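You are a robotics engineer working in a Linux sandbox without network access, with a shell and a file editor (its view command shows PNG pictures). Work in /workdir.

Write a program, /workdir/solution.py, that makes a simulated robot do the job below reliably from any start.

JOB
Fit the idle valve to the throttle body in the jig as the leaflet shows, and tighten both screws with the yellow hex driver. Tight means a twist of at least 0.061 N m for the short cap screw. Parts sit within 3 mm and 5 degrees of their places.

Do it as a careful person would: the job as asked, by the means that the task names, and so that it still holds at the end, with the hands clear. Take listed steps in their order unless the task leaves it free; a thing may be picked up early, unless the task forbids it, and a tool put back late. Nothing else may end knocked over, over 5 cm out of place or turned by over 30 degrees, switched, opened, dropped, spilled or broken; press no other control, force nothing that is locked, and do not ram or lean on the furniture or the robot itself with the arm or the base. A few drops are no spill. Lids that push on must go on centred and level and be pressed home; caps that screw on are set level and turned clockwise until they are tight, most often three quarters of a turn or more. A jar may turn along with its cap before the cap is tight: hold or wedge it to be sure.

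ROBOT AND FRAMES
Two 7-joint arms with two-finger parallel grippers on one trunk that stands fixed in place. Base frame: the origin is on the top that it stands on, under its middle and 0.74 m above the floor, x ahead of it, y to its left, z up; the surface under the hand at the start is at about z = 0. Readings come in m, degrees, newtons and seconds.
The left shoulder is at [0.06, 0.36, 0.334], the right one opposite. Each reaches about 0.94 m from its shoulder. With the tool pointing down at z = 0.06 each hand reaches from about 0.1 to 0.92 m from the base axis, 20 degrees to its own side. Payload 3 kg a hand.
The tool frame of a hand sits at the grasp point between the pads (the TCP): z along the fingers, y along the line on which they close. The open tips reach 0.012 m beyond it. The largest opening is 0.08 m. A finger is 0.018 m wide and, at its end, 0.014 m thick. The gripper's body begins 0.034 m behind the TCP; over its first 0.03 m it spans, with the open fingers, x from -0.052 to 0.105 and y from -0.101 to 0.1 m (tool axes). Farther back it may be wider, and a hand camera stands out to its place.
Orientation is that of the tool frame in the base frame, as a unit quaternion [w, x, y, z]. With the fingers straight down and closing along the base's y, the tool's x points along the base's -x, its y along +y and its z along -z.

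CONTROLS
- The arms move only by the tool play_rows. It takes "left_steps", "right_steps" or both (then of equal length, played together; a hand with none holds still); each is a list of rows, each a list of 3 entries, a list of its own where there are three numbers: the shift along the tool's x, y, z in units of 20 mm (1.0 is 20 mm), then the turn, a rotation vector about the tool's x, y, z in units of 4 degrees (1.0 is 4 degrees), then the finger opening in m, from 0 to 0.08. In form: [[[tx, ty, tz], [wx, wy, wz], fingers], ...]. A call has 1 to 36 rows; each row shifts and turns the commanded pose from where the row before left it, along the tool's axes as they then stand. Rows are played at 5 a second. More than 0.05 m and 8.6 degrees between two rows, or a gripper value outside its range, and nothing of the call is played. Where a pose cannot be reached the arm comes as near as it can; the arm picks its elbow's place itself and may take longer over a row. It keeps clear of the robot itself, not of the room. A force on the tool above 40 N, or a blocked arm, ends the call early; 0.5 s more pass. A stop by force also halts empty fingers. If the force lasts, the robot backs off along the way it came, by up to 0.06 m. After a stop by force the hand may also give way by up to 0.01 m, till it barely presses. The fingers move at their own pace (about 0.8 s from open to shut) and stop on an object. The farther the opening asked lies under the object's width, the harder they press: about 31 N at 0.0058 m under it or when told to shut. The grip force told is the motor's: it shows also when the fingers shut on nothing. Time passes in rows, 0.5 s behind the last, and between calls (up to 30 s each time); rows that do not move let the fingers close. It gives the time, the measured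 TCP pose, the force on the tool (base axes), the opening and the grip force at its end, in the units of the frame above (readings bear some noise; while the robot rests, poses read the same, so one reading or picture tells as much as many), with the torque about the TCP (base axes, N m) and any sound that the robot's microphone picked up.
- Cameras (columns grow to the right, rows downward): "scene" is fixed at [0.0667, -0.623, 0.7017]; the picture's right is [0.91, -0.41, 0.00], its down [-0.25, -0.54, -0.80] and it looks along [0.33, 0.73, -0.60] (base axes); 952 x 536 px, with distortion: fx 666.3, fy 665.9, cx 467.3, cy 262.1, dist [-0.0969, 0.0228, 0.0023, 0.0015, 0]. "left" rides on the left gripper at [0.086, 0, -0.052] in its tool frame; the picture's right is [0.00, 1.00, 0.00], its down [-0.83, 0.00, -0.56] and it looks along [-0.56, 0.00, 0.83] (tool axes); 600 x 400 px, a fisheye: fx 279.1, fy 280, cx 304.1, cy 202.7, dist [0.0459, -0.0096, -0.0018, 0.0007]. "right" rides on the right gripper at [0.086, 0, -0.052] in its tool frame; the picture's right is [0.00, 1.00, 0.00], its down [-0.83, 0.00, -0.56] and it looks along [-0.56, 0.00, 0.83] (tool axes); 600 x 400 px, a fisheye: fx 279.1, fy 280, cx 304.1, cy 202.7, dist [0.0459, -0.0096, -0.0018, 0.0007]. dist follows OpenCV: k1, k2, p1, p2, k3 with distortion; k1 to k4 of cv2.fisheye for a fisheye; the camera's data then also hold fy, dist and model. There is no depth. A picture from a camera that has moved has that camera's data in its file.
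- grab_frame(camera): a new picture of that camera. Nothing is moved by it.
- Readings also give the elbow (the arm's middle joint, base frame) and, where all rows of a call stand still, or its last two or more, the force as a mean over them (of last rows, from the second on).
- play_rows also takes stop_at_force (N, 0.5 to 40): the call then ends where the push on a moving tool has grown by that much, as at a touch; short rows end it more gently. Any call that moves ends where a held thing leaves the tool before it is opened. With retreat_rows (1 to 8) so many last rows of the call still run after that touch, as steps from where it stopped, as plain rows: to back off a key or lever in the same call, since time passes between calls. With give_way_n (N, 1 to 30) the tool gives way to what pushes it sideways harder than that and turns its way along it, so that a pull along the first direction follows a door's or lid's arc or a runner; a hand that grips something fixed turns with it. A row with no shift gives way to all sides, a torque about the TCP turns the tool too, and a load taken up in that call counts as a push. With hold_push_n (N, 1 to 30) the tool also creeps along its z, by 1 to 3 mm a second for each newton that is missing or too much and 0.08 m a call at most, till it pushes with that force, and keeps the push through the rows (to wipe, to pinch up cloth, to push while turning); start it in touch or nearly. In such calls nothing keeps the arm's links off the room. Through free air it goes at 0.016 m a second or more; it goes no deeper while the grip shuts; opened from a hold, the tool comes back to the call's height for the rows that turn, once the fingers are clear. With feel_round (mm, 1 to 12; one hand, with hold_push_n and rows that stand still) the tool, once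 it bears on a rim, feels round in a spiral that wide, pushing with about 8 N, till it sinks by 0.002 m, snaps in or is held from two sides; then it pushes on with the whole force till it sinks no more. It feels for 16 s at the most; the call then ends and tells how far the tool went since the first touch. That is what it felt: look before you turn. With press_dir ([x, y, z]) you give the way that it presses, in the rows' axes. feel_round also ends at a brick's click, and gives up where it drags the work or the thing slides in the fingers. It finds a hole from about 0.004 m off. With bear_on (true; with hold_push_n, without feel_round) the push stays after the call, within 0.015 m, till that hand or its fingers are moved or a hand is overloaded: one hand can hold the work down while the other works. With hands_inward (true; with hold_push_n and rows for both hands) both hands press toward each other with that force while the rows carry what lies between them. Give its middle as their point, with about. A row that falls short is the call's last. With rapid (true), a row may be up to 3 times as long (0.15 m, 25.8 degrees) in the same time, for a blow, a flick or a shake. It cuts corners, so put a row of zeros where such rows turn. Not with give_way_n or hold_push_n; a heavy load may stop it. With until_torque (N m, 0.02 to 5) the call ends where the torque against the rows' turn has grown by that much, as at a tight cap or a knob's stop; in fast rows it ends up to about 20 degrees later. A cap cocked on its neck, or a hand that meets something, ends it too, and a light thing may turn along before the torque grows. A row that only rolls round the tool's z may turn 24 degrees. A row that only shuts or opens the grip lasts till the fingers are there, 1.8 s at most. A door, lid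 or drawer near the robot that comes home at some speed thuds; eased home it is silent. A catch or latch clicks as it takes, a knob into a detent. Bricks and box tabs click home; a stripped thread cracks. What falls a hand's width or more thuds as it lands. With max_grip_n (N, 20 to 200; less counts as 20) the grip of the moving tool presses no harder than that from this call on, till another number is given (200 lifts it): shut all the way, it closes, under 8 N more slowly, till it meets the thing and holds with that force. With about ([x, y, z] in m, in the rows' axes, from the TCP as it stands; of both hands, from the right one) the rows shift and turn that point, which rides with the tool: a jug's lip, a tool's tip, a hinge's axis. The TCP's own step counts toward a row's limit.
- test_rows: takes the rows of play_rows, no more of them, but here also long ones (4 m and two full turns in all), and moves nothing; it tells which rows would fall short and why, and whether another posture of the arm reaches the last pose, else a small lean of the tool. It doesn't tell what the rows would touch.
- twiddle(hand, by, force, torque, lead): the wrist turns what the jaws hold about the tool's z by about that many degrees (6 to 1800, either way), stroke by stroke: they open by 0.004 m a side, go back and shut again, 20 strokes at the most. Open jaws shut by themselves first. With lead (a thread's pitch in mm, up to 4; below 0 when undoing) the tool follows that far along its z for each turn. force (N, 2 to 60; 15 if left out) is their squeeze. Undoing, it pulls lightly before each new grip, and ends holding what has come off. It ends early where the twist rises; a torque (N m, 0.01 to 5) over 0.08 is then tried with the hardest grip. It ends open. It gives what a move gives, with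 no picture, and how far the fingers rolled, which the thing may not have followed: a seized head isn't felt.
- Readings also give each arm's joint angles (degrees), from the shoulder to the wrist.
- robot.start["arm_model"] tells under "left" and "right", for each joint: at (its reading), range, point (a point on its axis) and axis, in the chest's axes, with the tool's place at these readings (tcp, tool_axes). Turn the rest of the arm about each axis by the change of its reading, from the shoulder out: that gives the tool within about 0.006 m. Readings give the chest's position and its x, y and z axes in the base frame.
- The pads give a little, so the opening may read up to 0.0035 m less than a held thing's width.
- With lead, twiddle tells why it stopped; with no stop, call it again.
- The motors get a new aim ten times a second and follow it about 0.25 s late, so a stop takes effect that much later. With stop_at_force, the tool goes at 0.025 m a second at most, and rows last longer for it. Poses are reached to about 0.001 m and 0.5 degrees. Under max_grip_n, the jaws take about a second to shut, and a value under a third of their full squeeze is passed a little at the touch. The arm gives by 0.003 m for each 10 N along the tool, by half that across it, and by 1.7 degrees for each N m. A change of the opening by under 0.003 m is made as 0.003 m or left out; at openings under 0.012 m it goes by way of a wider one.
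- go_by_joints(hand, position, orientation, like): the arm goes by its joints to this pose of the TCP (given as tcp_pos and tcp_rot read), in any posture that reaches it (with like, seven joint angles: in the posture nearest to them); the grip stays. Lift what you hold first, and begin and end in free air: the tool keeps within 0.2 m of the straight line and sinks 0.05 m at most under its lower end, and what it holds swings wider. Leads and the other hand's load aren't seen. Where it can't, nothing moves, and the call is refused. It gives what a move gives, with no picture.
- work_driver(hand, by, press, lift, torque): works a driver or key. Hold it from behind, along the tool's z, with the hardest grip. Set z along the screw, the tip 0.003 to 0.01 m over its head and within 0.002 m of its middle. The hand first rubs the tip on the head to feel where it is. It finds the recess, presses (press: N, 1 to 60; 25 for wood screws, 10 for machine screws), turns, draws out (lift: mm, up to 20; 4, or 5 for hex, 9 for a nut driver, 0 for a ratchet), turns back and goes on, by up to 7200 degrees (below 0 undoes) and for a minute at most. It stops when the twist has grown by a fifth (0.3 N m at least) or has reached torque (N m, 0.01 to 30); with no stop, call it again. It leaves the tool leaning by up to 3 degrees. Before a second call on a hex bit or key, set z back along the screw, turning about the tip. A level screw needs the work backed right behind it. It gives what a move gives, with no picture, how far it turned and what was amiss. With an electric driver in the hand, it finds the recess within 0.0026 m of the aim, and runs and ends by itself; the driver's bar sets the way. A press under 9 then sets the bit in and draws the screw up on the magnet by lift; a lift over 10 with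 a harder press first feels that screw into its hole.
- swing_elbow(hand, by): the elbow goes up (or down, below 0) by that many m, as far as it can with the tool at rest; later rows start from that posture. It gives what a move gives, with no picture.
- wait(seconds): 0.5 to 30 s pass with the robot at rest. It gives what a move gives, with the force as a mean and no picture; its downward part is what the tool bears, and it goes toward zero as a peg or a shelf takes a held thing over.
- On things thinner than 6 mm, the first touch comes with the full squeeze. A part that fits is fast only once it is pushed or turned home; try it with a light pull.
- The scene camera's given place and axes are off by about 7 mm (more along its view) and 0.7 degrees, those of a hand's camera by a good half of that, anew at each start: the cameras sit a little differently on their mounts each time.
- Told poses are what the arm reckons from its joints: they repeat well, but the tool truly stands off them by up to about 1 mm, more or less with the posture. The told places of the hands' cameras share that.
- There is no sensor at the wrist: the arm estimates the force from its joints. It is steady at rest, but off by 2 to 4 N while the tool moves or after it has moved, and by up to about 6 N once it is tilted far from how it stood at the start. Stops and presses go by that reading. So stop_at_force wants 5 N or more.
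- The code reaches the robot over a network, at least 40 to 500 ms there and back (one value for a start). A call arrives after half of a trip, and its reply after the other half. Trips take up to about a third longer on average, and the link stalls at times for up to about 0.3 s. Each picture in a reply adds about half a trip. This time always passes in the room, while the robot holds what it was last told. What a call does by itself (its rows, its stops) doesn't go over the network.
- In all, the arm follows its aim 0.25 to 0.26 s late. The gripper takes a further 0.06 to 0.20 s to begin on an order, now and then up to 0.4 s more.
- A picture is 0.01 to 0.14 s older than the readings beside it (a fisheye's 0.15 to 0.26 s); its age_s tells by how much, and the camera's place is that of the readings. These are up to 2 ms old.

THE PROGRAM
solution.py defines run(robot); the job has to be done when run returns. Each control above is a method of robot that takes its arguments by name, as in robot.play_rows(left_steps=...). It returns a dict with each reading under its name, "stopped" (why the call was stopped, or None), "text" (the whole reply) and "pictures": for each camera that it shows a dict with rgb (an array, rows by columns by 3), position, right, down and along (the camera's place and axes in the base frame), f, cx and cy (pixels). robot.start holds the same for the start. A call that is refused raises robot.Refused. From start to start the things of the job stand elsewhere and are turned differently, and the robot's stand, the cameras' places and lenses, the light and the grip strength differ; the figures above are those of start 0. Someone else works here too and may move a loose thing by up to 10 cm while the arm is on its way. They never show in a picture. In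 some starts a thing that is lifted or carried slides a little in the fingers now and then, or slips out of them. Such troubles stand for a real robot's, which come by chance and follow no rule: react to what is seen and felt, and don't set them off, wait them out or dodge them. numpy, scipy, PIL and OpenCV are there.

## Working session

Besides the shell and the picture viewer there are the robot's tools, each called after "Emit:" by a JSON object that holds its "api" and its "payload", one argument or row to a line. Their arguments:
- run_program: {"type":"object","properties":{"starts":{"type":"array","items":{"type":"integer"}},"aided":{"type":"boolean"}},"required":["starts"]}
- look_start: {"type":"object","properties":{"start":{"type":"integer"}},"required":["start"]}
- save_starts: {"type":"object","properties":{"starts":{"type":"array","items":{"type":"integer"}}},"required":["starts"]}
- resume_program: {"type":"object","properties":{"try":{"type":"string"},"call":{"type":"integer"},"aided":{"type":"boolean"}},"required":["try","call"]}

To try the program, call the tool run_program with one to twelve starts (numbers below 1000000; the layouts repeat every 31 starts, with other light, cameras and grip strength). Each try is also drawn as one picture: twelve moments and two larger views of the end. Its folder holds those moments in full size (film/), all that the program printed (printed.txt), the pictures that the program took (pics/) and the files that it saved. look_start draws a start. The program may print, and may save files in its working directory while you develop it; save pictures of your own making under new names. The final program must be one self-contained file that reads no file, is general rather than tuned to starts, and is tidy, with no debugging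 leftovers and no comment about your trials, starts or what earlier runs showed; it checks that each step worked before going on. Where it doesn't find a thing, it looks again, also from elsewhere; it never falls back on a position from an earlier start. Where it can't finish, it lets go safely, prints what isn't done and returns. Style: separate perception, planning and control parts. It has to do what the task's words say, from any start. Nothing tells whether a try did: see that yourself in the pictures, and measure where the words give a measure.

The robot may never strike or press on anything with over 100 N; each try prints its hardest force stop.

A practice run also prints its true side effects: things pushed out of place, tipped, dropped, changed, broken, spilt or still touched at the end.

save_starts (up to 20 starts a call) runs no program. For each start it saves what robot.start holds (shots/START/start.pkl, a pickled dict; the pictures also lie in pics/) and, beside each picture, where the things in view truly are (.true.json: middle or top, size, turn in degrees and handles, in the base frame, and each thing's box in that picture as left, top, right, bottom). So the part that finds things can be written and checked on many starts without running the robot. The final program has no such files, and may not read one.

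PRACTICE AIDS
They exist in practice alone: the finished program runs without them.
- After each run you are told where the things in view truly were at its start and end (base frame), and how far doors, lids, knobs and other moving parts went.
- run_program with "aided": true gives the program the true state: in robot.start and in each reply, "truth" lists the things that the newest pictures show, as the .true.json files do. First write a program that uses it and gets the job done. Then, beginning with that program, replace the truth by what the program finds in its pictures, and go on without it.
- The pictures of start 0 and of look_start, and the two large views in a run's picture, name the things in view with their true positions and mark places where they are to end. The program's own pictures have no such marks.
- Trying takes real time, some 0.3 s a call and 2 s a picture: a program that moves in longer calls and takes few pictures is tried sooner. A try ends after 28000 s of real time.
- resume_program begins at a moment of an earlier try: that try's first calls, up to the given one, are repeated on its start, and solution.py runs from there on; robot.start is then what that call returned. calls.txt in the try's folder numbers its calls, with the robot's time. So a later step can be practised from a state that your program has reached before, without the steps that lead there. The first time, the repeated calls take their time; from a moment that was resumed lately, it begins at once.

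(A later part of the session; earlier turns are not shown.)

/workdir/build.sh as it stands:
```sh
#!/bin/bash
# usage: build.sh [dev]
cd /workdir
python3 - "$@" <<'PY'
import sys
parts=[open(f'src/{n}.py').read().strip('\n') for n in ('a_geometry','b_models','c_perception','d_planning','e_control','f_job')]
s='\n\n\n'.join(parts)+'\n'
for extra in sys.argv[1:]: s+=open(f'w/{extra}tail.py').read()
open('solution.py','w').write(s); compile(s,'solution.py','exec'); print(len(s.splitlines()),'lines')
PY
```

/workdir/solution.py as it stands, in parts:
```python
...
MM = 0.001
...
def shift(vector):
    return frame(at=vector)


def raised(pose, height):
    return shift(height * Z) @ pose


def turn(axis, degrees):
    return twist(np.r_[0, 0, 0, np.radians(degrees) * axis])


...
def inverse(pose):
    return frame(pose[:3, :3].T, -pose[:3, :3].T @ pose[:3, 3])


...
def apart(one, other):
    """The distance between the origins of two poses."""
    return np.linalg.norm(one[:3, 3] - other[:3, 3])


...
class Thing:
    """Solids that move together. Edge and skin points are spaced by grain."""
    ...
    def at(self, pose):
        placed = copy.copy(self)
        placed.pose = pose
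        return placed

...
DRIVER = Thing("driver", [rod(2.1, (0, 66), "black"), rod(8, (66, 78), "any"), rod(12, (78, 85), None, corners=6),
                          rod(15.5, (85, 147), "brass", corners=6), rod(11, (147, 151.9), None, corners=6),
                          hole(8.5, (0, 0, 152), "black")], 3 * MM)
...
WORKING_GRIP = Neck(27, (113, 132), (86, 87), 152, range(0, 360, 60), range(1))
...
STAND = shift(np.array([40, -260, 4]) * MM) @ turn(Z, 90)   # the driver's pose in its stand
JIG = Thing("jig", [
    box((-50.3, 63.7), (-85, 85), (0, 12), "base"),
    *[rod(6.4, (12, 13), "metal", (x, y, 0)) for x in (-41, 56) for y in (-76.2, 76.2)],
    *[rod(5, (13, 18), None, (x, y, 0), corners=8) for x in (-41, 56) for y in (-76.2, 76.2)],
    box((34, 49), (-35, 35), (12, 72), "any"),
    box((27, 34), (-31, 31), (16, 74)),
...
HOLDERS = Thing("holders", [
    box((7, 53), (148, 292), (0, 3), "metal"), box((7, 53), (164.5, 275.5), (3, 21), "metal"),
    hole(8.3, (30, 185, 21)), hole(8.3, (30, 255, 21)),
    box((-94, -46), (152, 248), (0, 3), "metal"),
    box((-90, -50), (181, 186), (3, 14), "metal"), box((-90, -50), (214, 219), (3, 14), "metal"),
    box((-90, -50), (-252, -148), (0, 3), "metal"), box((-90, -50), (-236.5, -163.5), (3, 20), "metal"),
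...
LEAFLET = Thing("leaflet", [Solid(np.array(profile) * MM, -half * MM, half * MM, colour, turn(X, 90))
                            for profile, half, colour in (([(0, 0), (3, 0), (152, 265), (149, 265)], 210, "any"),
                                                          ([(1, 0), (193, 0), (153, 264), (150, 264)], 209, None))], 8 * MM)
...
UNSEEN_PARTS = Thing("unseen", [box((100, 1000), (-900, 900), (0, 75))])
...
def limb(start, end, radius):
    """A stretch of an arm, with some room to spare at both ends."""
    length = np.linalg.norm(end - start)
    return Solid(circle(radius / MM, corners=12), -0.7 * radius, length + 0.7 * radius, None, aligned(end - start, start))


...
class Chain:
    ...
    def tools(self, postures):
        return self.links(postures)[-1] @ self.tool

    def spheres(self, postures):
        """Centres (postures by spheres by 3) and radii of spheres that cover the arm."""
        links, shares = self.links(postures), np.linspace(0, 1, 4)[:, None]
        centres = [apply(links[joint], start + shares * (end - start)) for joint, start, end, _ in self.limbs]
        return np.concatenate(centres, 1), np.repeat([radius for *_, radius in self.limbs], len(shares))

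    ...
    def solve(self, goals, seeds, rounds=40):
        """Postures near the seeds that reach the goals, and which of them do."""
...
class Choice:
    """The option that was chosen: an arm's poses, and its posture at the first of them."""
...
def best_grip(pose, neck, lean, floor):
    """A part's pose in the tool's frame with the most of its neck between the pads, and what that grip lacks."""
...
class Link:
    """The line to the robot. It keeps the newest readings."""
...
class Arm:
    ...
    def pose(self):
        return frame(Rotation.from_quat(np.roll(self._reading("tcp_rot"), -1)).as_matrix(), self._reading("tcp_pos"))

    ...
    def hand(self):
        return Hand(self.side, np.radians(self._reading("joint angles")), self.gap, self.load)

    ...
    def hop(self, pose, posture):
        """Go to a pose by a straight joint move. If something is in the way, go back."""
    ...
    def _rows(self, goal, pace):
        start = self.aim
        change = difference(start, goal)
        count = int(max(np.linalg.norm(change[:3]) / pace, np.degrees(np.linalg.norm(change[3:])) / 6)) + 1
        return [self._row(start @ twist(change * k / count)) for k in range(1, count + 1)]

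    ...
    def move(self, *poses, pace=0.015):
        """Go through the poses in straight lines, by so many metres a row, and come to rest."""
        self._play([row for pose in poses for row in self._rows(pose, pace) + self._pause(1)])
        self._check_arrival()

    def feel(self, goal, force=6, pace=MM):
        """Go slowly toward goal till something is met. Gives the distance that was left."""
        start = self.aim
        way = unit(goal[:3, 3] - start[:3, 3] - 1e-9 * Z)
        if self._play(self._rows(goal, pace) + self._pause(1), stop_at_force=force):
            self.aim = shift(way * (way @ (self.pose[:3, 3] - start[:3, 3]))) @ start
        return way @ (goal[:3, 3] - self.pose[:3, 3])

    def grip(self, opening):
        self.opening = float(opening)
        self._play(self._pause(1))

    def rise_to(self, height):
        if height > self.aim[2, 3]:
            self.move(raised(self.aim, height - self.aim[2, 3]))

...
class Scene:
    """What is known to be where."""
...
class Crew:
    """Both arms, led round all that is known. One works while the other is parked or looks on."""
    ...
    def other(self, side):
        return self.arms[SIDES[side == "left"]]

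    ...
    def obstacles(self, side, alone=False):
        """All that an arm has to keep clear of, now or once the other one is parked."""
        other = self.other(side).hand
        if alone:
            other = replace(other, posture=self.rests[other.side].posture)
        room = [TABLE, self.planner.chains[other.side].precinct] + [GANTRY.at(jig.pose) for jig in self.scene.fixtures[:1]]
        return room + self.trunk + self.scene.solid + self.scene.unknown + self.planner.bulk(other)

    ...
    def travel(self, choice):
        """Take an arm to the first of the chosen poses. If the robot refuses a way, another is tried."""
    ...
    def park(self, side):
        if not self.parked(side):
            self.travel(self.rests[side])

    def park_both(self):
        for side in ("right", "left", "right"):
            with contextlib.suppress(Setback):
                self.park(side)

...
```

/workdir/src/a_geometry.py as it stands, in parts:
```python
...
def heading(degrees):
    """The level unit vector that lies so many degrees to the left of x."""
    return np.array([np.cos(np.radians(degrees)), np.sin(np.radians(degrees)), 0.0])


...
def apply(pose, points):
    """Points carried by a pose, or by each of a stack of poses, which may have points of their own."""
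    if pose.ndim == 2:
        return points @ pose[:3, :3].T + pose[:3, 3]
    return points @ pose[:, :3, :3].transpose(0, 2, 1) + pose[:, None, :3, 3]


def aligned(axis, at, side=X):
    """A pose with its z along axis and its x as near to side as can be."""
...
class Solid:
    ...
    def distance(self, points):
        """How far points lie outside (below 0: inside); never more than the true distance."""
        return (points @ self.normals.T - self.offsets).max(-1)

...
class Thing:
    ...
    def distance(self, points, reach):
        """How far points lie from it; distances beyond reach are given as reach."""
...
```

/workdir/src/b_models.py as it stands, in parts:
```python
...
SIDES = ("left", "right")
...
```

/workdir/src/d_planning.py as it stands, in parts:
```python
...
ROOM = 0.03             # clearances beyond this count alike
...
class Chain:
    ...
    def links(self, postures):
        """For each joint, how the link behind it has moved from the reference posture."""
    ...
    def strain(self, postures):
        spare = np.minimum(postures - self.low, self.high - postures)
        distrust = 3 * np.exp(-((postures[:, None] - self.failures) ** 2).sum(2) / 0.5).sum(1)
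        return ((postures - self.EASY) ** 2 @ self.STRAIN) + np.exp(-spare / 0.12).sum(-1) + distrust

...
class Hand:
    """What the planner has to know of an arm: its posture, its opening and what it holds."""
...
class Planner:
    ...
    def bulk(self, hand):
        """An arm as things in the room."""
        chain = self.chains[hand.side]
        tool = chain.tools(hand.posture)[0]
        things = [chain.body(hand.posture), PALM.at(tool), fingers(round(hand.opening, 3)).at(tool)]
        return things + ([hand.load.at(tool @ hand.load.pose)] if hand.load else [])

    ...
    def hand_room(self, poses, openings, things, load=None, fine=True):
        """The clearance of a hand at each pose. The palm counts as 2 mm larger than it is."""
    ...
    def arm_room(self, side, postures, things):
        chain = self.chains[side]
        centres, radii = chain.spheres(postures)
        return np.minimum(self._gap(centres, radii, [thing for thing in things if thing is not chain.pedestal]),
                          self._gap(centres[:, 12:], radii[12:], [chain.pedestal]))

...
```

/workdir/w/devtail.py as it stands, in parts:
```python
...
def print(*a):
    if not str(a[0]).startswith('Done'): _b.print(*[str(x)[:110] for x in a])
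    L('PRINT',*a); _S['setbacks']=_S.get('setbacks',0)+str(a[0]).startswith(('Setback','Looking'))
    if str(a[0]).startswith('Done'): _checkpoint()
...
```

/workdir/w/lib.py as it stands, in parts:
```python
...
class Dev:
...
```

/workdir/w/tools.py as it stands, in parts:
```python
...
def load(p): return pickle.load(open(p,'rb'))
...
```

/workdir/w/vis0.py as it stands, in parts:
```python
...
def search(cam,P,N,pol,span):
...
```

```bash
cd /workdir && cat > w/exp1.py <<'EOF'

def run(robot):
    np.set_printoptions(precision=1,suppress=True,linewidth=200)
    scene=Scene(); crew=Crew(Link(robot),scene); crew.park_both()
    B=shift([.26,-.125,0]); scene.fixtures=[JIG.at(B),HOLDERS.at(B)]
    scene.others=[LEAFLET.at(shift([.539,-.264,0])@turn(Z,-9)@shift([-0.0965,0,0])),DRIVER.at(B@STAND)]; scene.unknown=[UNSEEN_PARTS]
    P=crew.planner
    drv=scene.others[1]; grip,_=best_grip(drv.pose,WORKING_GRIP,0,0.05)
    def rad(q):
        c,r=ch.spheres(q); return round(float((np.linalg.norm(c[0,:,:2]-[.06,-.36],axis=1)-r).min()*1000))
    for side,spin,seed,off in (('left',60,[44,80,91,47,-84,97,-119],(0.01,.1,0)),('left',60,[63,55,0,50,0,75,-119],(0.01,.17,0)),('right',120,[0,-40,0,155,0,60,-45],(.09,-.04,.02))):
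        arm=crew.arms[side]; ch=P.chains[side]; arm.grip(0.05)
        end=drv.pose@turn(Z,spin)@inverse(grip); above=raised(end,.09); near=shift(off)@above
        q,good=ch.solve(near[None],np.radians([seed]))
        try:
            crew.travel(Choice(side,0,[near],q[0],0))
            print('near',side,np.degrees(arm.hand.posture),rad(arm.hand.posture))
            aim=arm.aim; rows=arm._rows(above,0.01)+arm._rows(end,0.01); arm.aim=aim
            print('TEST',robot.test_rows(**{side+'_steps':rows})['text'][:420])
            arm.feel(above,force=10,pace=5*MM); print('  above',(arm.pose[:3,3]-above[:3,3])*1000,np.degrees(arm.hand.posture),rad(arm.hand.posture),crew.link.readings['stopped'])
            if apart(arm.pose,above)<3*MM:
                arm.feel(end,force=8,pace=3*MM); print('  end',(arm.pose[:3,3]-end[:3,3])*1000,np.degrees(arm.hand.posture),rad(arm.hand.posture),crew.link.readings['stopped'])
                arm.rise_to(above[2,3])
            arm.aim=arm.pose; arm.move(near)
        except Setback as s: print('FAIL',spin,np.degrees(q[0]),rad(q[0]),str(s)[:200])
        crew.park_both()
EOF
./build.sh && cat w/exp1.py >> solution.py
```

```text
2315 lines
```

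Emit:
{"api": "run_program", "payload": {
  "starts": [40],
  "aided": true
}}

```text
start 40: the program ran to its end; ended at 92 s after 34 calls; force stops 0; side effects: none; picture: runs/038_start40/film.png
truly, at the start (base frame, m): valve slide middle [0.139, -0.066, 0.012], turned -135.0 degrees; stepper motor middle [0.37, -0.108, 0.03], turned 38.0 degrees; retaining plate middle [0.19, 0.075, 0.016], turned -90.0 degrees; short cap screw middle [0.159, -0.181, 0.003], turned 88.0 degrees; short cap screw middle [0.228, -0.29, 0.003], turned -26.0 degrees; small hex driver middle [0.3, -0.385, 0.08], turned -90.0 degrees; idle valve leaflet middle [0.539, -0.264, 0.133], turned -99.0 degrees
truly, at the end (base frame, m): valve slide middle [0.139, -0.066, 0.012], turned -135.0 degrees; stepper motor middle [0.37, -0.108, 0.03], turned 38.0 degrees; retaining plate middle [0.19, 0.075, 0.016], turned -90.0 degrees; short cap screw middle [0.159, -0.181, 0.003], turned 88.0 degrees; short cap screw middle [0.228, -0.29, 0.003], turned -26.0 degrees; small hex driver middle [0.3, -0.385, 0.08], turned -90.0 degrees
near left [  16.5   77.7   90.1   85.8  -77.7   90.9 -107.8] 201
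TEST left hand would fall short: row 10, 11 (row 10: the arm would meet the other arm; short by 0.006 m and 0.0 degrees; another posture of the arm reaches the last pose)
  above [ 1.2 14.3 -0.2] [  37.6   77.9   84.6   56.9  -76.9   92.  -116. ] 137 None
near left [  62.6   20.5    4.3  108.2   -2.3   51.5 -141.9] 191
TEST left hand would fall short: row 17, 18 (row 17: the arm would meet the other arm; short by 0.004 m and 0.0 degrees; another posture of the arm reaches the last pose)
  above [ 0.4 12.8  0.2] [  68.    49.5    6.5   60.3   -5.4   70.5 -135.8] 98 None
near right [  40.5  -47.9  -54.7  160.3  -43.8   61.  -187.9] 47
TEST right hand would fall short: row 12, 13, 14, 15, 16, 17, 18, 19, 20, 21 (row 12: the arm would meet the robot's body; short by 0.009 m and 0.0 degrees; another posture of the arm reaches the last pose)
  above [ 2.6 -0.8  0.3] [  45.6  -85.7  -62.2  173.7  -61.8   88.7 -170.1] 73 None
  end [ 2.6 -0.8 90.3] [  45.6  -85.6  -62.2  173.6  -61.8   88.6 -170.1] 74 None
FAIL 120 [  40.   -47.4  -54.4  160.5  -43.5   60.4 -188.2] 46 the right hand fell short of its aim
```

```bash
cd /workdir && cat > w/exp1.py <<'EOF'

def run(robot):
    np.set_printoptions(precision=0,suppress=True,linewidth=200)
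    scene=Scene(); crew=Crew(Link(robot),scene); crew.park_both()
    B=shift([.26,-.125,0]); scene.fixtures=[JIG.at(B),HOLDERS.at(B)]
    scene.others=[LEAFLET.at(shift([.539,-.264,0])@turn(Z,-9)@shift([-0.0965,0,0])),DRIVER.at(B@STAND)]; scene.unknown=[UNSEEN_PARTS]
    P=crew.planner; o=P.chains['right']; o.precinct=Thing("precinct",[limb(o.shoulder*[1,1,0],o.shoulder,0.07)])
    q=crew.rests['right'].posture.copy(); q[0]=np.radians(-85); crew.rests['right']=Choice('right',0,[o.tools(q)[0]],q,0); crew.park('right')
    print('right at',crew.arms['right'].pose[:3,3]*1000)
    drv=scene.others[1]; grip,_=best_grip(drv.pose,WORKING_GRIP,0,0.05)
    def rad(q):
        c,r=ch.spheres(q); return round(float((np.linalg.norm(c[0,:,:2]-[.06,-.36],axis=1)-r).min()*1000))
    for side,spin,seed,off in (('left',60,[44,80,91,47,-84,97,-119],(0.01,.1,0)),('left',60,[63,55,0,50,0,75,-119],(0.01,.17,0))):
        arm=crew.arms[side]; ch=P.chains[side]; arm.grip(0.05)
        end=drv.pose@turn(Z,spin)@inverse(grip); above=raised(end,.09); near=shift(off)@above
        q,good=ch.solve(near[None],np.radians([seed]))
        try:
            crew.travel(Choice(side,0,[near],q[0],0))
            print('near',side,np.degrees(arm.hand.posture),rad(arm.hand.posture))
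            aim=arm.aim; rows=arm._rows(above,0.01)+arm._rows(end,0.01); arm.aim=aim
            print('TEST',robot.test_rows(**{side+'_steps':rows})['text'][:200])
            arm.feel(above,force=10,pace=5*MM); print('  above',(arm.pose[:3,3]-above[:3,3])*1000,np.degrees(arm.hand.posture),rad(arm.hand.posture),crew.link.readings['stopped'])
            if apart(arm.pose,above)<3*MM:
                arm.feel(end,force=8,pace=3*MM); print('  end',(arm.pose[:3,3]-end[:3,3])*1000,np.degrees(arm.hand.posture),rad(arm.hand.posture),crew.link.readings['stopped'])
                arm.rise_to(above[2,3])
            arm.aim=arm.pose; arm.move(near)
            for dy in (.06,.04,.02,0):
                g=shift([0,dy,0])@above; q,good=ch.solve(g[None],arm.hand.posture[None])
                try: arm.hop(g,q[0]); print('  hop ok',dy,rad(arm.hand.posture),np.degrees(arm.hand.posture))
                except Refusal: print('  hop refused',dy,rad(q[0]))
            arm.move(near)
        except Setback as s: print('FAIL',spin,np.degrees(q[0]),rad(q[0]),str(s)[:200])
        crew.park_both()
EOF
./build.sh && cat w/exp1.py >> solution.py
```

```text
2315 lines
```

Emit:
{"api": "run_program", "payload": {
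  "starts": [40],
  "aided": true
}}

```text
start 40: the program ran to its end; ended at 89 s after 37 calls; force stops 0; side effects: none; picture: runs/039_start40/film.png
truly, at the start (base frame, m): valve slide middle [0.139, -0.066, 0.012], turned -135.0 degrees; stepper motor middle [0.37, -0.108, 0.03], turned 38.0 degrees; retaining plate middle [0.19, 0.075, 0.016], turned -90.0 degrees; short cap screw middle [0.159, -0.181, 0.003], turned 88.0 degrees; short cap screw middle [0.228, -0.29, 0.003], turned -26.0 degrees; small hex driver middle [0.3, -0.385, 0.08], turned -90.0 degrees; idle valve leaflet middle [0.539, -0.264, 0.133], turned -99.0 degrees
truly, at the end (base frame, m): valve slide middle [0.139, -0.066, 0.012], turned -135.0 degrees; stepper motor middle [0.37, -0.108, 0.03], turned 38.0 degrees; retaining plate middle [0.19, 0.075, 0.016], turned -90.0 degrees; short cap screw middle [0.159, -0.181, 0.003], turned 88.0 degrees; short cap screw middle [0.228, -0.29, 0.003], turned -26.0 degrees; small hex driver middle [0.3, -0.385, 0.08], turned -90.0 degrees
right at [  64. -648.  380.]
near left [  17.   78.   90.   86.  -78.   91. -108.] 200
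TEST left hand would fall short: row 12, 13, 14, 15, 16, 17, 18, 19, 20, 21 (row 12: the arm would meet the other arm; short by 0.009 m and 0.0 degrees; no clear posture reaches the last pose from here; it
  above [ 1.  3. -1.] [  42.   78.   84.   51.  -77.   93. -118.] 126 None
  hop ok 0.06 168 [  26.   75.   85.   75.  -74.   89. -110.]
  hop ok 0.04 154 [  31.   75.   83.   68.  -74.   90. -112.]
  hop ok 0.02 139 [  36.   76.   82.   60.  -73.   90. -115.]
  hop refused 0 124
near left [  62.   21.    5.  108.   -2.   52. -142.] 191
TEST left hand would fall short: row 18, 19, 20, 21, 22, 23, 24, 25, 26, 27, 28 (row 18: the arm would meet the other arm; short by 0.008 m and 0.0 degrees; no clear posture reaches the last pose from here
  above [1. 6. 0.] [  42.   72.   71.   52.  -64.   87. -119.] 125 None
  hop ok 0.06 166 [  27.   67.   75.   76.  -64.   83. -112.]
  hop ok 0.04 149 [  32.   66.   71.   69.  -61.   82. -115.]
  hop ok 0.02 134 [  39.   66.   67.   61.  -58.   83. -118.]
  hop refused 0 120
```

```bash
cd /workdir && cd w && cat > t43.py <<'EOF'
from lib import *
D=Dev('036_start40'); P=D.P
for side in SIDES:
  ch=P.chains[side]; way=1 if side=='left' else -1
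  for j1,pos in ((30,(0.16,0.66,0.40)),(30,(0.2,0.62,0.42)),(10,(0.2,0.62,0.42)),(45,(0.16,0.62,0.42))):
    best=None
    for yaw in range(0,360,30):
        g=aligned(-Z,(pos[0],pos[1]*way,pos[2]),heading(yaw)); rng=np.random.default_rng(0)
        seeds=np.radians([j1,-40,-80,140,-40,80,-45])+rng.normal(0,.3,(60,7)); q,good=ch.solve(np.tile(g,(60,1,1)),seeds)
        c=np.where(good,np.abs(np.degrees(q[:,0])-j1)+np.abs(np.degrees(q[:,6])+45)/10,1e3); k=c.argmin()
        if best is None or c[k]<best[0]: best=(c[k],yaw,q[k])
    q=best[2]; print(side,j1,pos,best[1],np.degrees(q).round(),'elbow',(apply(ch.links(q)[2][0],ch.points[3])*1000).round(),'strain %.1f'%ch.strain(q[None])[0])
EOF
python3 t43.py
```

```text
left 30 (0.16, 0.66, 0.4) 150 [  9. -82. -45. 143. -48. 108. -49.] elbow [-233.  464.  434.] strain 2.8
left 30 (0.2, 0.62, 0.42) 120 [ 19. -84. -41. 142. -45. 112. -67.] elbow [-213.  512.  430.] strain 2.9
left 10 (0.2, 0.62, 0.42) 150 [ 10. -76. -40. 143. -41. 105. -44.] elbow [-219.  463.  470.] strain 2.3
left 45 (0.16, 0.62, 0.42) 330 [  52.   71. -144.  146.   34.   99.   41.] elbow [269. 174. 501.] strain 6.9
right 30 (0.16, 0.66, 0.4) 210 [  9. -82. -45. 143. -48. 108. -49.] elbow [-233. -463.  434.] strain 2.8
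right 30 (0.2, 0.62, 0.42) 240 [ 19. -84. -41. 142. -45. 112. -67.] elbow [-213. -512.  430.] strain 2.9
right 10 (0.2, 0.62, 0.42) 210 [ 10. -76. -40. 143. -41. 105. -44.] elbow [-219. -462.  470.] strain 2.3
right 45 (0.16, 0.62, 0.42) 30 [  52.   71. -144.  146.   34.   99.   41.] elbow [ 269. -173.  502.] strain 6.9
```

```bash
cd /workdir/w && cat > t43.py <<'EOF'
from lib import *
D=Dev('036_start40'); P=D.P; ch=P.chains['left']
for q in ([-30,-51,-3,154,-2,76,-31],[20,-45,-70,145,-30,90,-45],[20,-35,-75,150,-30,70,-45],[10,-35,-65,150,-25,70,-45],[15,-25,-70,150,-20,60,-45],[25,-20,-80,150,-20,50,-45],[20,-30,-70,145,-25,70,-45]):
    q=np.radians(q); T=ch.tools(q)[0]; c,r=ch.spheres(q); pts=np.vstack([t.corners for t in P.bulk(Hand('left',q,.08))[1:]])
    print(np.degrees(q).round(),'tool',(T[:3,3]*1000).round(),'z',T[:3,2].round(2),'elbow',(apply(ch.links(q)[2][0],ch.points[3])*1000).round(),'hand box',(pts.min(0)*1000).round(),(pts.max(0)*1000).round(),'arm',((c[0]-r[:,None]).min(0)*1000).round(),((c[0]+r[:,None]).max(0)*1000).round())
# my model's clearance where the robot stopped in experiment 1
rest=np.radians([-30,-51,-3,154,-2,76,-31]); oth=P.bulk(Hand('right',rest,.08))
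for q in ([37.6,77.9,84.6,56.9,-76.9,92,-116],[68,49.5,6.5,60.3,-5.4,70.5,-135.8]):
    q=np.radians(q); ROOM=.1
    print([ (t.name,round(P.arm_room('left',q[None],[t])[0]*1000),round(P.hand_room(ch.tools(q),.05,[t])[0]*1000)) for t in oth])
EOF
python3 t43.py
```

```text
[-30. -51.  -3. 154.  -2.  76. -31.] tool [302. 521. 385.] z [ 0.02  0.   -1.  ] elbow [-110.  267.  597.] hand box [196. 419. 373.] [354. 622. 546.] arm [-223.  155.  364.] [358. 594. 742.]
[ 20. -45. -70. 145. -30.  90. -45.] tool [241. 606. 242.] z [-0.31 -0.41 -0.86] elbow [-105.  503.  578.] hand box [158. 529. 204.] [334. 746. 402.] arm [-220.  328.  322.] [376. 790. 692.]
[ 20. -35. -75. 150. -30.  70. -45.] tool [261. 617. 186.] z [-0.21 -0.34 -0.92] elbow [-67. 491. 605.] hand box [169. 533. 153.] [340. 751. 350.] arm [-180.  321.  275.] [371. 774. 715.]
[ 10. -35. -65. 150. -25.  70. -45.] tool [264. 624. 219.] z [-0.14 -0.33 -0.94] elbow [-78. 460. 613.] hand box [165. 538. 189.] [330. 757. 385.] arm [-189.  306.  311.] [356. 768. 729.]
[ 15. -25. -70. 150. -20.  60. -45.] tool [282. 634. 187.] z [-0.12 -0.31 -0.94] elbow [-24. 463. 632.] hand box [183. 546. 157.] [346. 765. 352.] arm [-139.  307.  280.] [371. 766. 745.]
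[ 25. -20. -80. 150. -20.  50. -45.] tool [299. 650. 159.] z [-0.09 -0.24 -0.97] elbow [  8. 474. 636.] hand box [198. 558. 133.] [360. 776. 325.] arm [-108.  313.  255.] [380. 766. 744.]
[ 20. -30. -70. 145. -25.  70. -45.] tool [293. 637. 218.] z [-0.2  -0.29 -0.94] elbow [-39. 479. 622.] hand box [199. 548. 188.] [368. 767. 384.] arm [-159.  317.  310.] [399. 778. 739.]
[('arm', 16, 30), ('palm', -11, 30), ('fingers', 24, 7)]
[('arm', 16, 30), ('palm', -13, 30), ('fingers', 22, 5)]
```

```bash
cd /workdir && ls runs/036_start40/film | head -20; ls shots/7/pics; python3 - <<'EOF'
import cv2,numpy as np,glob
fs=sorted(glob.glob('/workdir/runs/036_start42/film/*.png'))
a=cv2.imread(fs[0]); print(a.shape)
ims=[cv2.resize(a,(800,450))]+[cv2.resize(cv2.imread(f'/workdir/shots/7/pics/000_{n}.png'),(800,450)) for n in ('scene','left','right')]
cv2.imwrite('/workdir/w/a.jpg',np.vstack([np.hstack(ims[:2]),np.hstack(ims[2:])]),[1,85])
EOF
```

```text
00_0s.png
01_42s.png
02_65s.png
03_130s.png
04_183s.png
05_234s.png
06_326s.png
07_408s.png
08_584s.png
09_806s.png
10_894s.png
11_1044s.png
000_left.json
000_left.png
000_left.true.json
000_right.json
000_right.png
000_right.true.json
000_scene.json
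000_scene.png
000_scene.true.json
(400, 640, 3)
```

View /workdir/w/a.jpg

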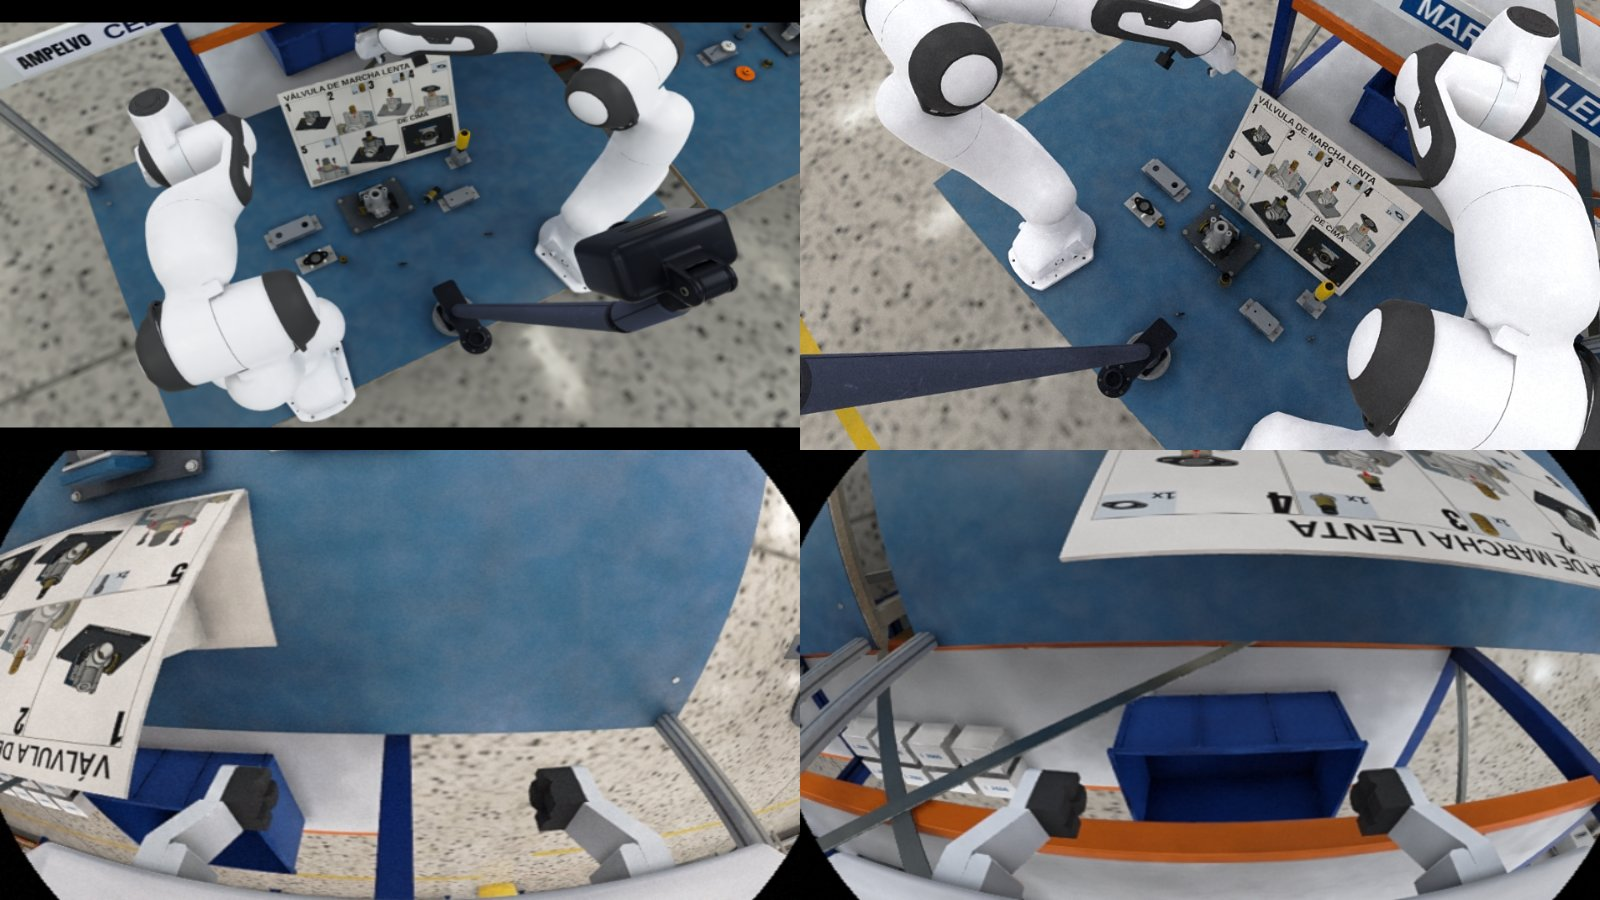

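```bash
cd /workdir/w && sed -i 's/^for q in (\[-30.*$/for q in ([10,-50,-50,135,-35,90,-45],[15,-55,-55,135,-45,95,-45],[20,-55,-60,130,-45,100,-45],[0,-50,-45,140,-35,90,-45],[20,-60,-55,130,-45,105,-45]):/' t43.py && python3 t43.py | head -5
cd /workdir && cat > w/exp1.py <<'EOF'

def run(robot):
    import pickle
    np.set_printoptions(precision=0,suppress=True,linewidth=200)
    scene=Scene(); crew=Crew(Link(robot),scene); crew.park_both()
    B=shift([.31,.075,0]); scene.fixtures=[JIG.at(B),HOLDERS.at(B)]
    t=[t for t in robot.start['truth'] if 'leaflet' in t['name']][0]
    scene.others=[LEAFLET.at(shift(np.array(t['centre'])*[1,1,0])@turn(Z,t['yaw']+90)@shift([-0.0965,0,0])),DRIVER.at(B@STAND)]; scene.unknown=[UNSEEN_PARTS]
    P=crew.planner; out=[]
    for o in P.chains.values(): o.precinct=Thing("precinct",[limb(o.shoulder*[1,1,0],o.shoulder,0.06)])
    for side,way in (('left',1),('right',-1)):
        arm=crew.arms[side]; ch=P.chains[side]; oth=crew.other(side); o=P.chains[oth.side]; arm.grip(0.03)
        def rad(q):
            c,r=ch.spheres(q); return round(float((np.linalg.norm(c[0,:,:2]-o.shoulder[:2],axis=1)-r).min()*1000))
        for rest in ([15,-55,-55,135,-45,95,-45],[-10,-50,-40,140,-30,90,-45]):
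            q=np.radians(rest); crew.rests[oth.side]=Choice(oth.side,0,[o.tools(q)[0]],q,0); crew.park(oth.side)
            for seed in ([44,80,91,47,-84,97,-119],[63,55,0,50,0,75,-119]):
                for y,x0,z in ((-.385,.34,.135),(-.29,.30,.135),(-.2,.24,.135)):
                    if way==1 and y>-.25: x0=.22
                    poses=[aligned(-Z,(x0-.015*k,y*way,z),heading(0)) for k in range(12)]
                    q,good=ch.solve(poses[0][None],np.radians([seed])*[1,1,1,1,1,1,0]+np.radians([0,0,0,0,0,0,20]))
                    try: crew.travel(Choice(side,0,[poses[0]],q[0],0))
                    except Setback as s: print(side,'no start',rest[0],seed[2],y,good,rad(q[0])); continue
                    ok=0
                    for g in poses[1:]:
                        q,good=ch.solve(g[None],arm.hand.posture[None])
                        if not good[0] or P.arm_room(side,q,crew.obstacles(side))[0]<0 or P.hand_room([g],.03,crew.obstacles(side))[0]<0: why='model'; break
                        try: arm.hop(g,q[0]); ok+=1; out.append((side,rest,True,q[0],arm.hand.posture))
                        except Refusal: out.append((side,rest,False,q[0],None)); why='refused'; break
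                    else: why='all'
                    print(side[0],rest[0],seed[2],y,'x %.0f'%(arm.pose[0,3]*1000),why,rad(arm.hand.posture),np.degrees(arm.hand.posture)[[2,4,6]])
                    try: arm.move(poses[0]); arm.rise_to(.25)
                    except Setback as s: print(s)
            crew.park(side)
    pickle.dump(out,open('probe.pkl','wb'))
EOF
./build.sh && cat w/exp1.py >> solution.py
```

```text
[ 10. -50. -50. 135. -35.  90. -45.] tool [267. 677. 388.] z [-0.09 -0.06 -0.99] elbow [-134.  459.  578.] hand box [168. 575. 371.] [343. 789. 552.] arm [-249.  311.  366.] [348. 780. 709.]
[ 15. -55. -55. 135. -45.  95. -45.] tool [244. 702. 369.] z [-0.17 -0.01 -0.99] elbow [-146.  485.  554.] hand box [151. 597. 351.] [330. 808. 534.] arm [-260.  324.  355.] [343. 799. 682.]
[ 20. -55. -60. 130. -45. 100. -45.] tool [237. 718. 364.] z [-0.21 -0.09 -0.97] elbow [-137.  508.  549.] hand box [147. 618. 342.] [325. 832. 530.] arm [-253.  334.  355.] [347. 830. 677.]
[  0. -50. -45. 140. -35.  90. -45.] tool [229. 670. 377.] z [-0.14 -0.04 -0.99] elbow [-145.  418.  582.] hand box [132. 566. 360.] [303. 780. 542.] arm [-252.  290.  366.] [322. 760. 715.]
[ 20. -60. -55. 130. -45. 105. -45.] tool [231. 702. 393.] z [-0.19 -0.07 -0.98] elbow [-152.  509.  533.] hand box [141. 601. 372.] [321. 813. 559.] arm [-267.  337.  343.] [335. 814. 689.]
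2315 lines
```

Emit:
{"api": "run_program", "payload": {
  "starts": [7],
  "aided": true
}}

```text
start 7: the program ran to its end; ended at 308 s after 215 calls; force stops 0; side effects: none; picture: runs/040_start7/film.png
truly, at the start (base frame, m): valve slide middle [0.242, 0.209, 0.012], turned -92.0 degrees; stepper motor middle [0.245, -0.005, 0.03], turned 42.0 degrees; retaining plate middle [0.246, 0.274, 0.016], turned -88.0 degrees; short cap screw middle [0.118, 0.018, 0.003], turned -103.0 degrees; short cap screw middle [0.287, -0.235, 0.003], turned -83.0 degrees; idle valve leaflet middle [0.501, -0.01, 0.133], turned -89.0 degrees; small hex driver middle [0.35, -0.185, 0.08], turned -90.0 degrees
truly, at the end (base frame, m): valve slide middle [0.242, 0.209, 0.012], turned -92.0 degrees; stepper motor middle [0.245, -0.005, 0.03], turned 42.0 degrees; retaining plate middle [0.246, 0.274, 0.016], turned -88.0 degrees; short cap screw middle [0.118, 0.018, 0.003], turned -103.0 degrees; short cap screw middle [0.287, -0.235, 0.003], turned -83.0 degrees
l 15 91 -0.385 x 280 model 113 [ 77. -76. -84.]
l 15 91 -0.29 x 225 model 119 [ 71. -66. -71.]
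l 15 91 -0.2 x 190 model 145 [ 84. -80. -59.]
l 15 0 -0.385 x 310 model 110 [  19.  -18. -102.]
l 15 0 -0.29 x 225 model 121 [ 31. -26. -89.]
l 15 0 -0.2 x 190 model 146 [ 36. -24. -87.]
l -10 91 -0.385 x 280 model 113 [ 77. -75. -85.]
l -10 91 -0.29 x 225 model 119 [ 71. -66. -71.]
l -10 91 -0.2 x 190 model 145 [ 84. -80. -60.]
l -10 0 -0.385 x 310 model 109 [  19.  -18. -102.]
l -10 0 -0.29 x 254 refused 138 [ 31. -26. -92.]
l -10 0 -0.2 x 190 model 147 [ 36. -23. -87.]
r 15 91 -0.385 x 280 model 113 [ 77. -76. -85.]
r 15 91 -0.29 x 225 model 119 [ 71. -66. -71.]
r 15 91 -0.2 x 195 model 149 [ 85. -81. -60.]
r 15 0 -0.385 x 310 model 110 [  19.  -18. -102.]
r 15 0 -0.29 x 225 model 118 [ 32. -26. -89.]
r 15 0 -0.2 x 195 model 149 [ 36. -24. -87.]
r -10 91 -0.385 x 280 model 113 [ 72. -71. -85.]
r -10 91 -0.29 x 225 model 120 [ 71. -66. -71.]
r -10 91 -0.2 x 195 model 150 [ 85. -81. -60.]
r -10 0 -0.385 x 310 model 110 [  20.  -19. -102.]
r -10 0 -0.29 x 256 refused 137 [ 30. -25. -92.]
r -10 0 -0.2 x 195 model 149 [ 35. -23. -88.]
```

```bash
cd /workdir/w && cat > t44.py <<'EOF'
from lib import *
import re,ast
D=Dev('036_start40'); P=D.P
rows=[(s,np.radians(r),ok,q if a is None else a) for s,r,ok,q,a in pickle.load(open('../runs/040_start7/probe.pkl','rb'))]
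r85=np.radians([-85,-51,-3,154,-2,76,-31])
for ok,q in ((1,[36,76,82,60,-73,90,-115]),(1,[39,66,67,61,-58,83,-118]),(1,[42,78,84,51,-77,93,-118]),(0,[44.2,80.4,90.9,46.3,-83.7,97.3,-119.1])): rows.append(('left',r85,bool(ok),np.radians(q)))
for f in glob.glob('../runs/0[23]*/log.txt'):
    for l in open(f):
        m=re.search(r'REFUSED (\w+) (\[.*?\]) (\[.*?\]) other (\[.*?\])',l)
        if m: rows.append((m[1],np.radians(ast.literal_eval(m[4])),False,np.radians(ast.literal_eval(m[3]))))
ROOM=.1
for a,r in ((.07,.06),(.08,.06),(.085,.065),(.09,.07),(.1,.06),(.08,.075)):
    res={True:[],False:[]}
    for side,rest,ok,q in rows:
        o=P.chains['left' if side=='right' else 'right']; ends=apply(o.links(rest)[0][0],np.array([o.shoulder-a*o.axes[1],o.shoulder+a*o.axes[1]]))
        H=Thing('arm',[limb(*ends,r)]); c,rr=P.chains[side].spheres(q)
        res[ok].append(round(float((H.distance(c[0],.3)-rr).min()*1000)))
    print(a,r,'ok',sorted(res[True])[:12],'refused',sorted(res[False]))
EOF
python3 t44.py
```

```text
0.07 0.06 ok [0, 1, 2, 2, 2, 3, 4, 4, 7, 8, 9, 9] refused [2, 2, 4, 14, 14, 14, 14, 14, 14, 14, 14, 21, 21, 21, 21, 22, 23, 23, 23, 24, 24, 24, 24, 25, 25, 25, 25, 26, 26, 26, 26, 220, 220, 220, 220, 220, 220, 220, 220, 220, 220, 220, 220, 220, 220, 220, 220, 220, 220, 220, 220, 220, 220, 220, 220, 220, 220, 220, 220, 220, 220, 220, 220, 220]
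0.08 0.06 ok [-9, -8, -8, -7, -6, -3, -2, -2, -1, -1, -1, -1] refused [-8, -8, 4, 4, 4, 4, 4, 4, 4, 4, 4, 11, 11, 11, 11, 12, 13, 13, 13, 14, 14, 14, 14, 15, 15, 15, 15, 18, 18, 18, 18, 220, 220, 220, 220, 220, 220, 220, 220, 220, 220, 220, 220, 220, 220, 220, 220, 220, 220, 220, 220, 220, 220, 220, 220, 220, 220, 220, 220, 220, 220, 220, 220, 220]
0.085 0.065 ok [-17, -16, -15, -15, -14, -11, -10, -10, -9, -7, -6, -6] refused [-17, -16, -3, -3, -3, -3, -2, -2, -2, -2, -1, 3, 3, 3, 3, 3, 5, 5, 5, 6, 6, 6, 6, 6, 6, 6, 6, 10, 10, 10, 10, 220, 220, 220, 220, 220, 220, 220, 220, 220, 220, 220, 220, 220, 220, 220, 220, 220, 220, 220, 220, 220, 220, 220, 220, 220, 220, 220, 220, 220, 220, 220, 220, 220]
0.09 0.07 ok [-26, -24, -23, -23, -20, -20, -19, -16, -15, -13, -11, -11] refused [-25, -25, -8, -8, -8, -8, -7, -7, -7, -7, -6, -6, -6, -6, -6, -5, -4, -4, -4, -3, -3, -3, -3, -2, -2, -2, -2, 1, 1, 1, 1, 220, 220, 220, 220, 220, 220, 220, 220, 220, 220, 220, 220, 220, 220, 220, 220, 220, 220, 220, 220, 220, 220, 220, 220, 220, 220, 220, 220, 220, 220, 220, 220, 220]
0.1 0.06 ok [-27, -25, -14, -13, -12, -10, -10, -7, -7, -6, -5, -5] refused [-28, -28, -9, -9, -9, -9, -8, -7, -7, -7, -6, -6, -6, -6, -5, -5, -5, -5, -2, -2, -2, -2, -2, -2, -2, -2, -2, -2, -2, -2, 4, 220, 220, 220, 220, 220, 220, 220, 220, 220, 220, 220, 220, 220, 220, 220, 220, 220, 220, 220, 220, 220, 220, 220, 220, 220, 220, 220, 220, 220, 220, 220, 220, 220]
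0.08 0.075 ok [-19, -19, -18, -17, -16, -16, -16, -15, -13, -12, -12, -11] refused [-19, -18, -11, -7, -7, -7, -7, -7, -7, -7, -7, 1, 1, 1, 1, 1, 3, 3, 3, 4, 4, 4, 4, 4, 4, 4, 4, 8, 8, 8, 8, 220, 220, 220, 220, 220, 220, 220, 220, 220, 220, 220, 220, 220, 220, 220, 220, 220, 220, 220, 220, 220, 220, 220, 220, 220, 220, 220, 220, 220, 220, 220, 220, 220]
```

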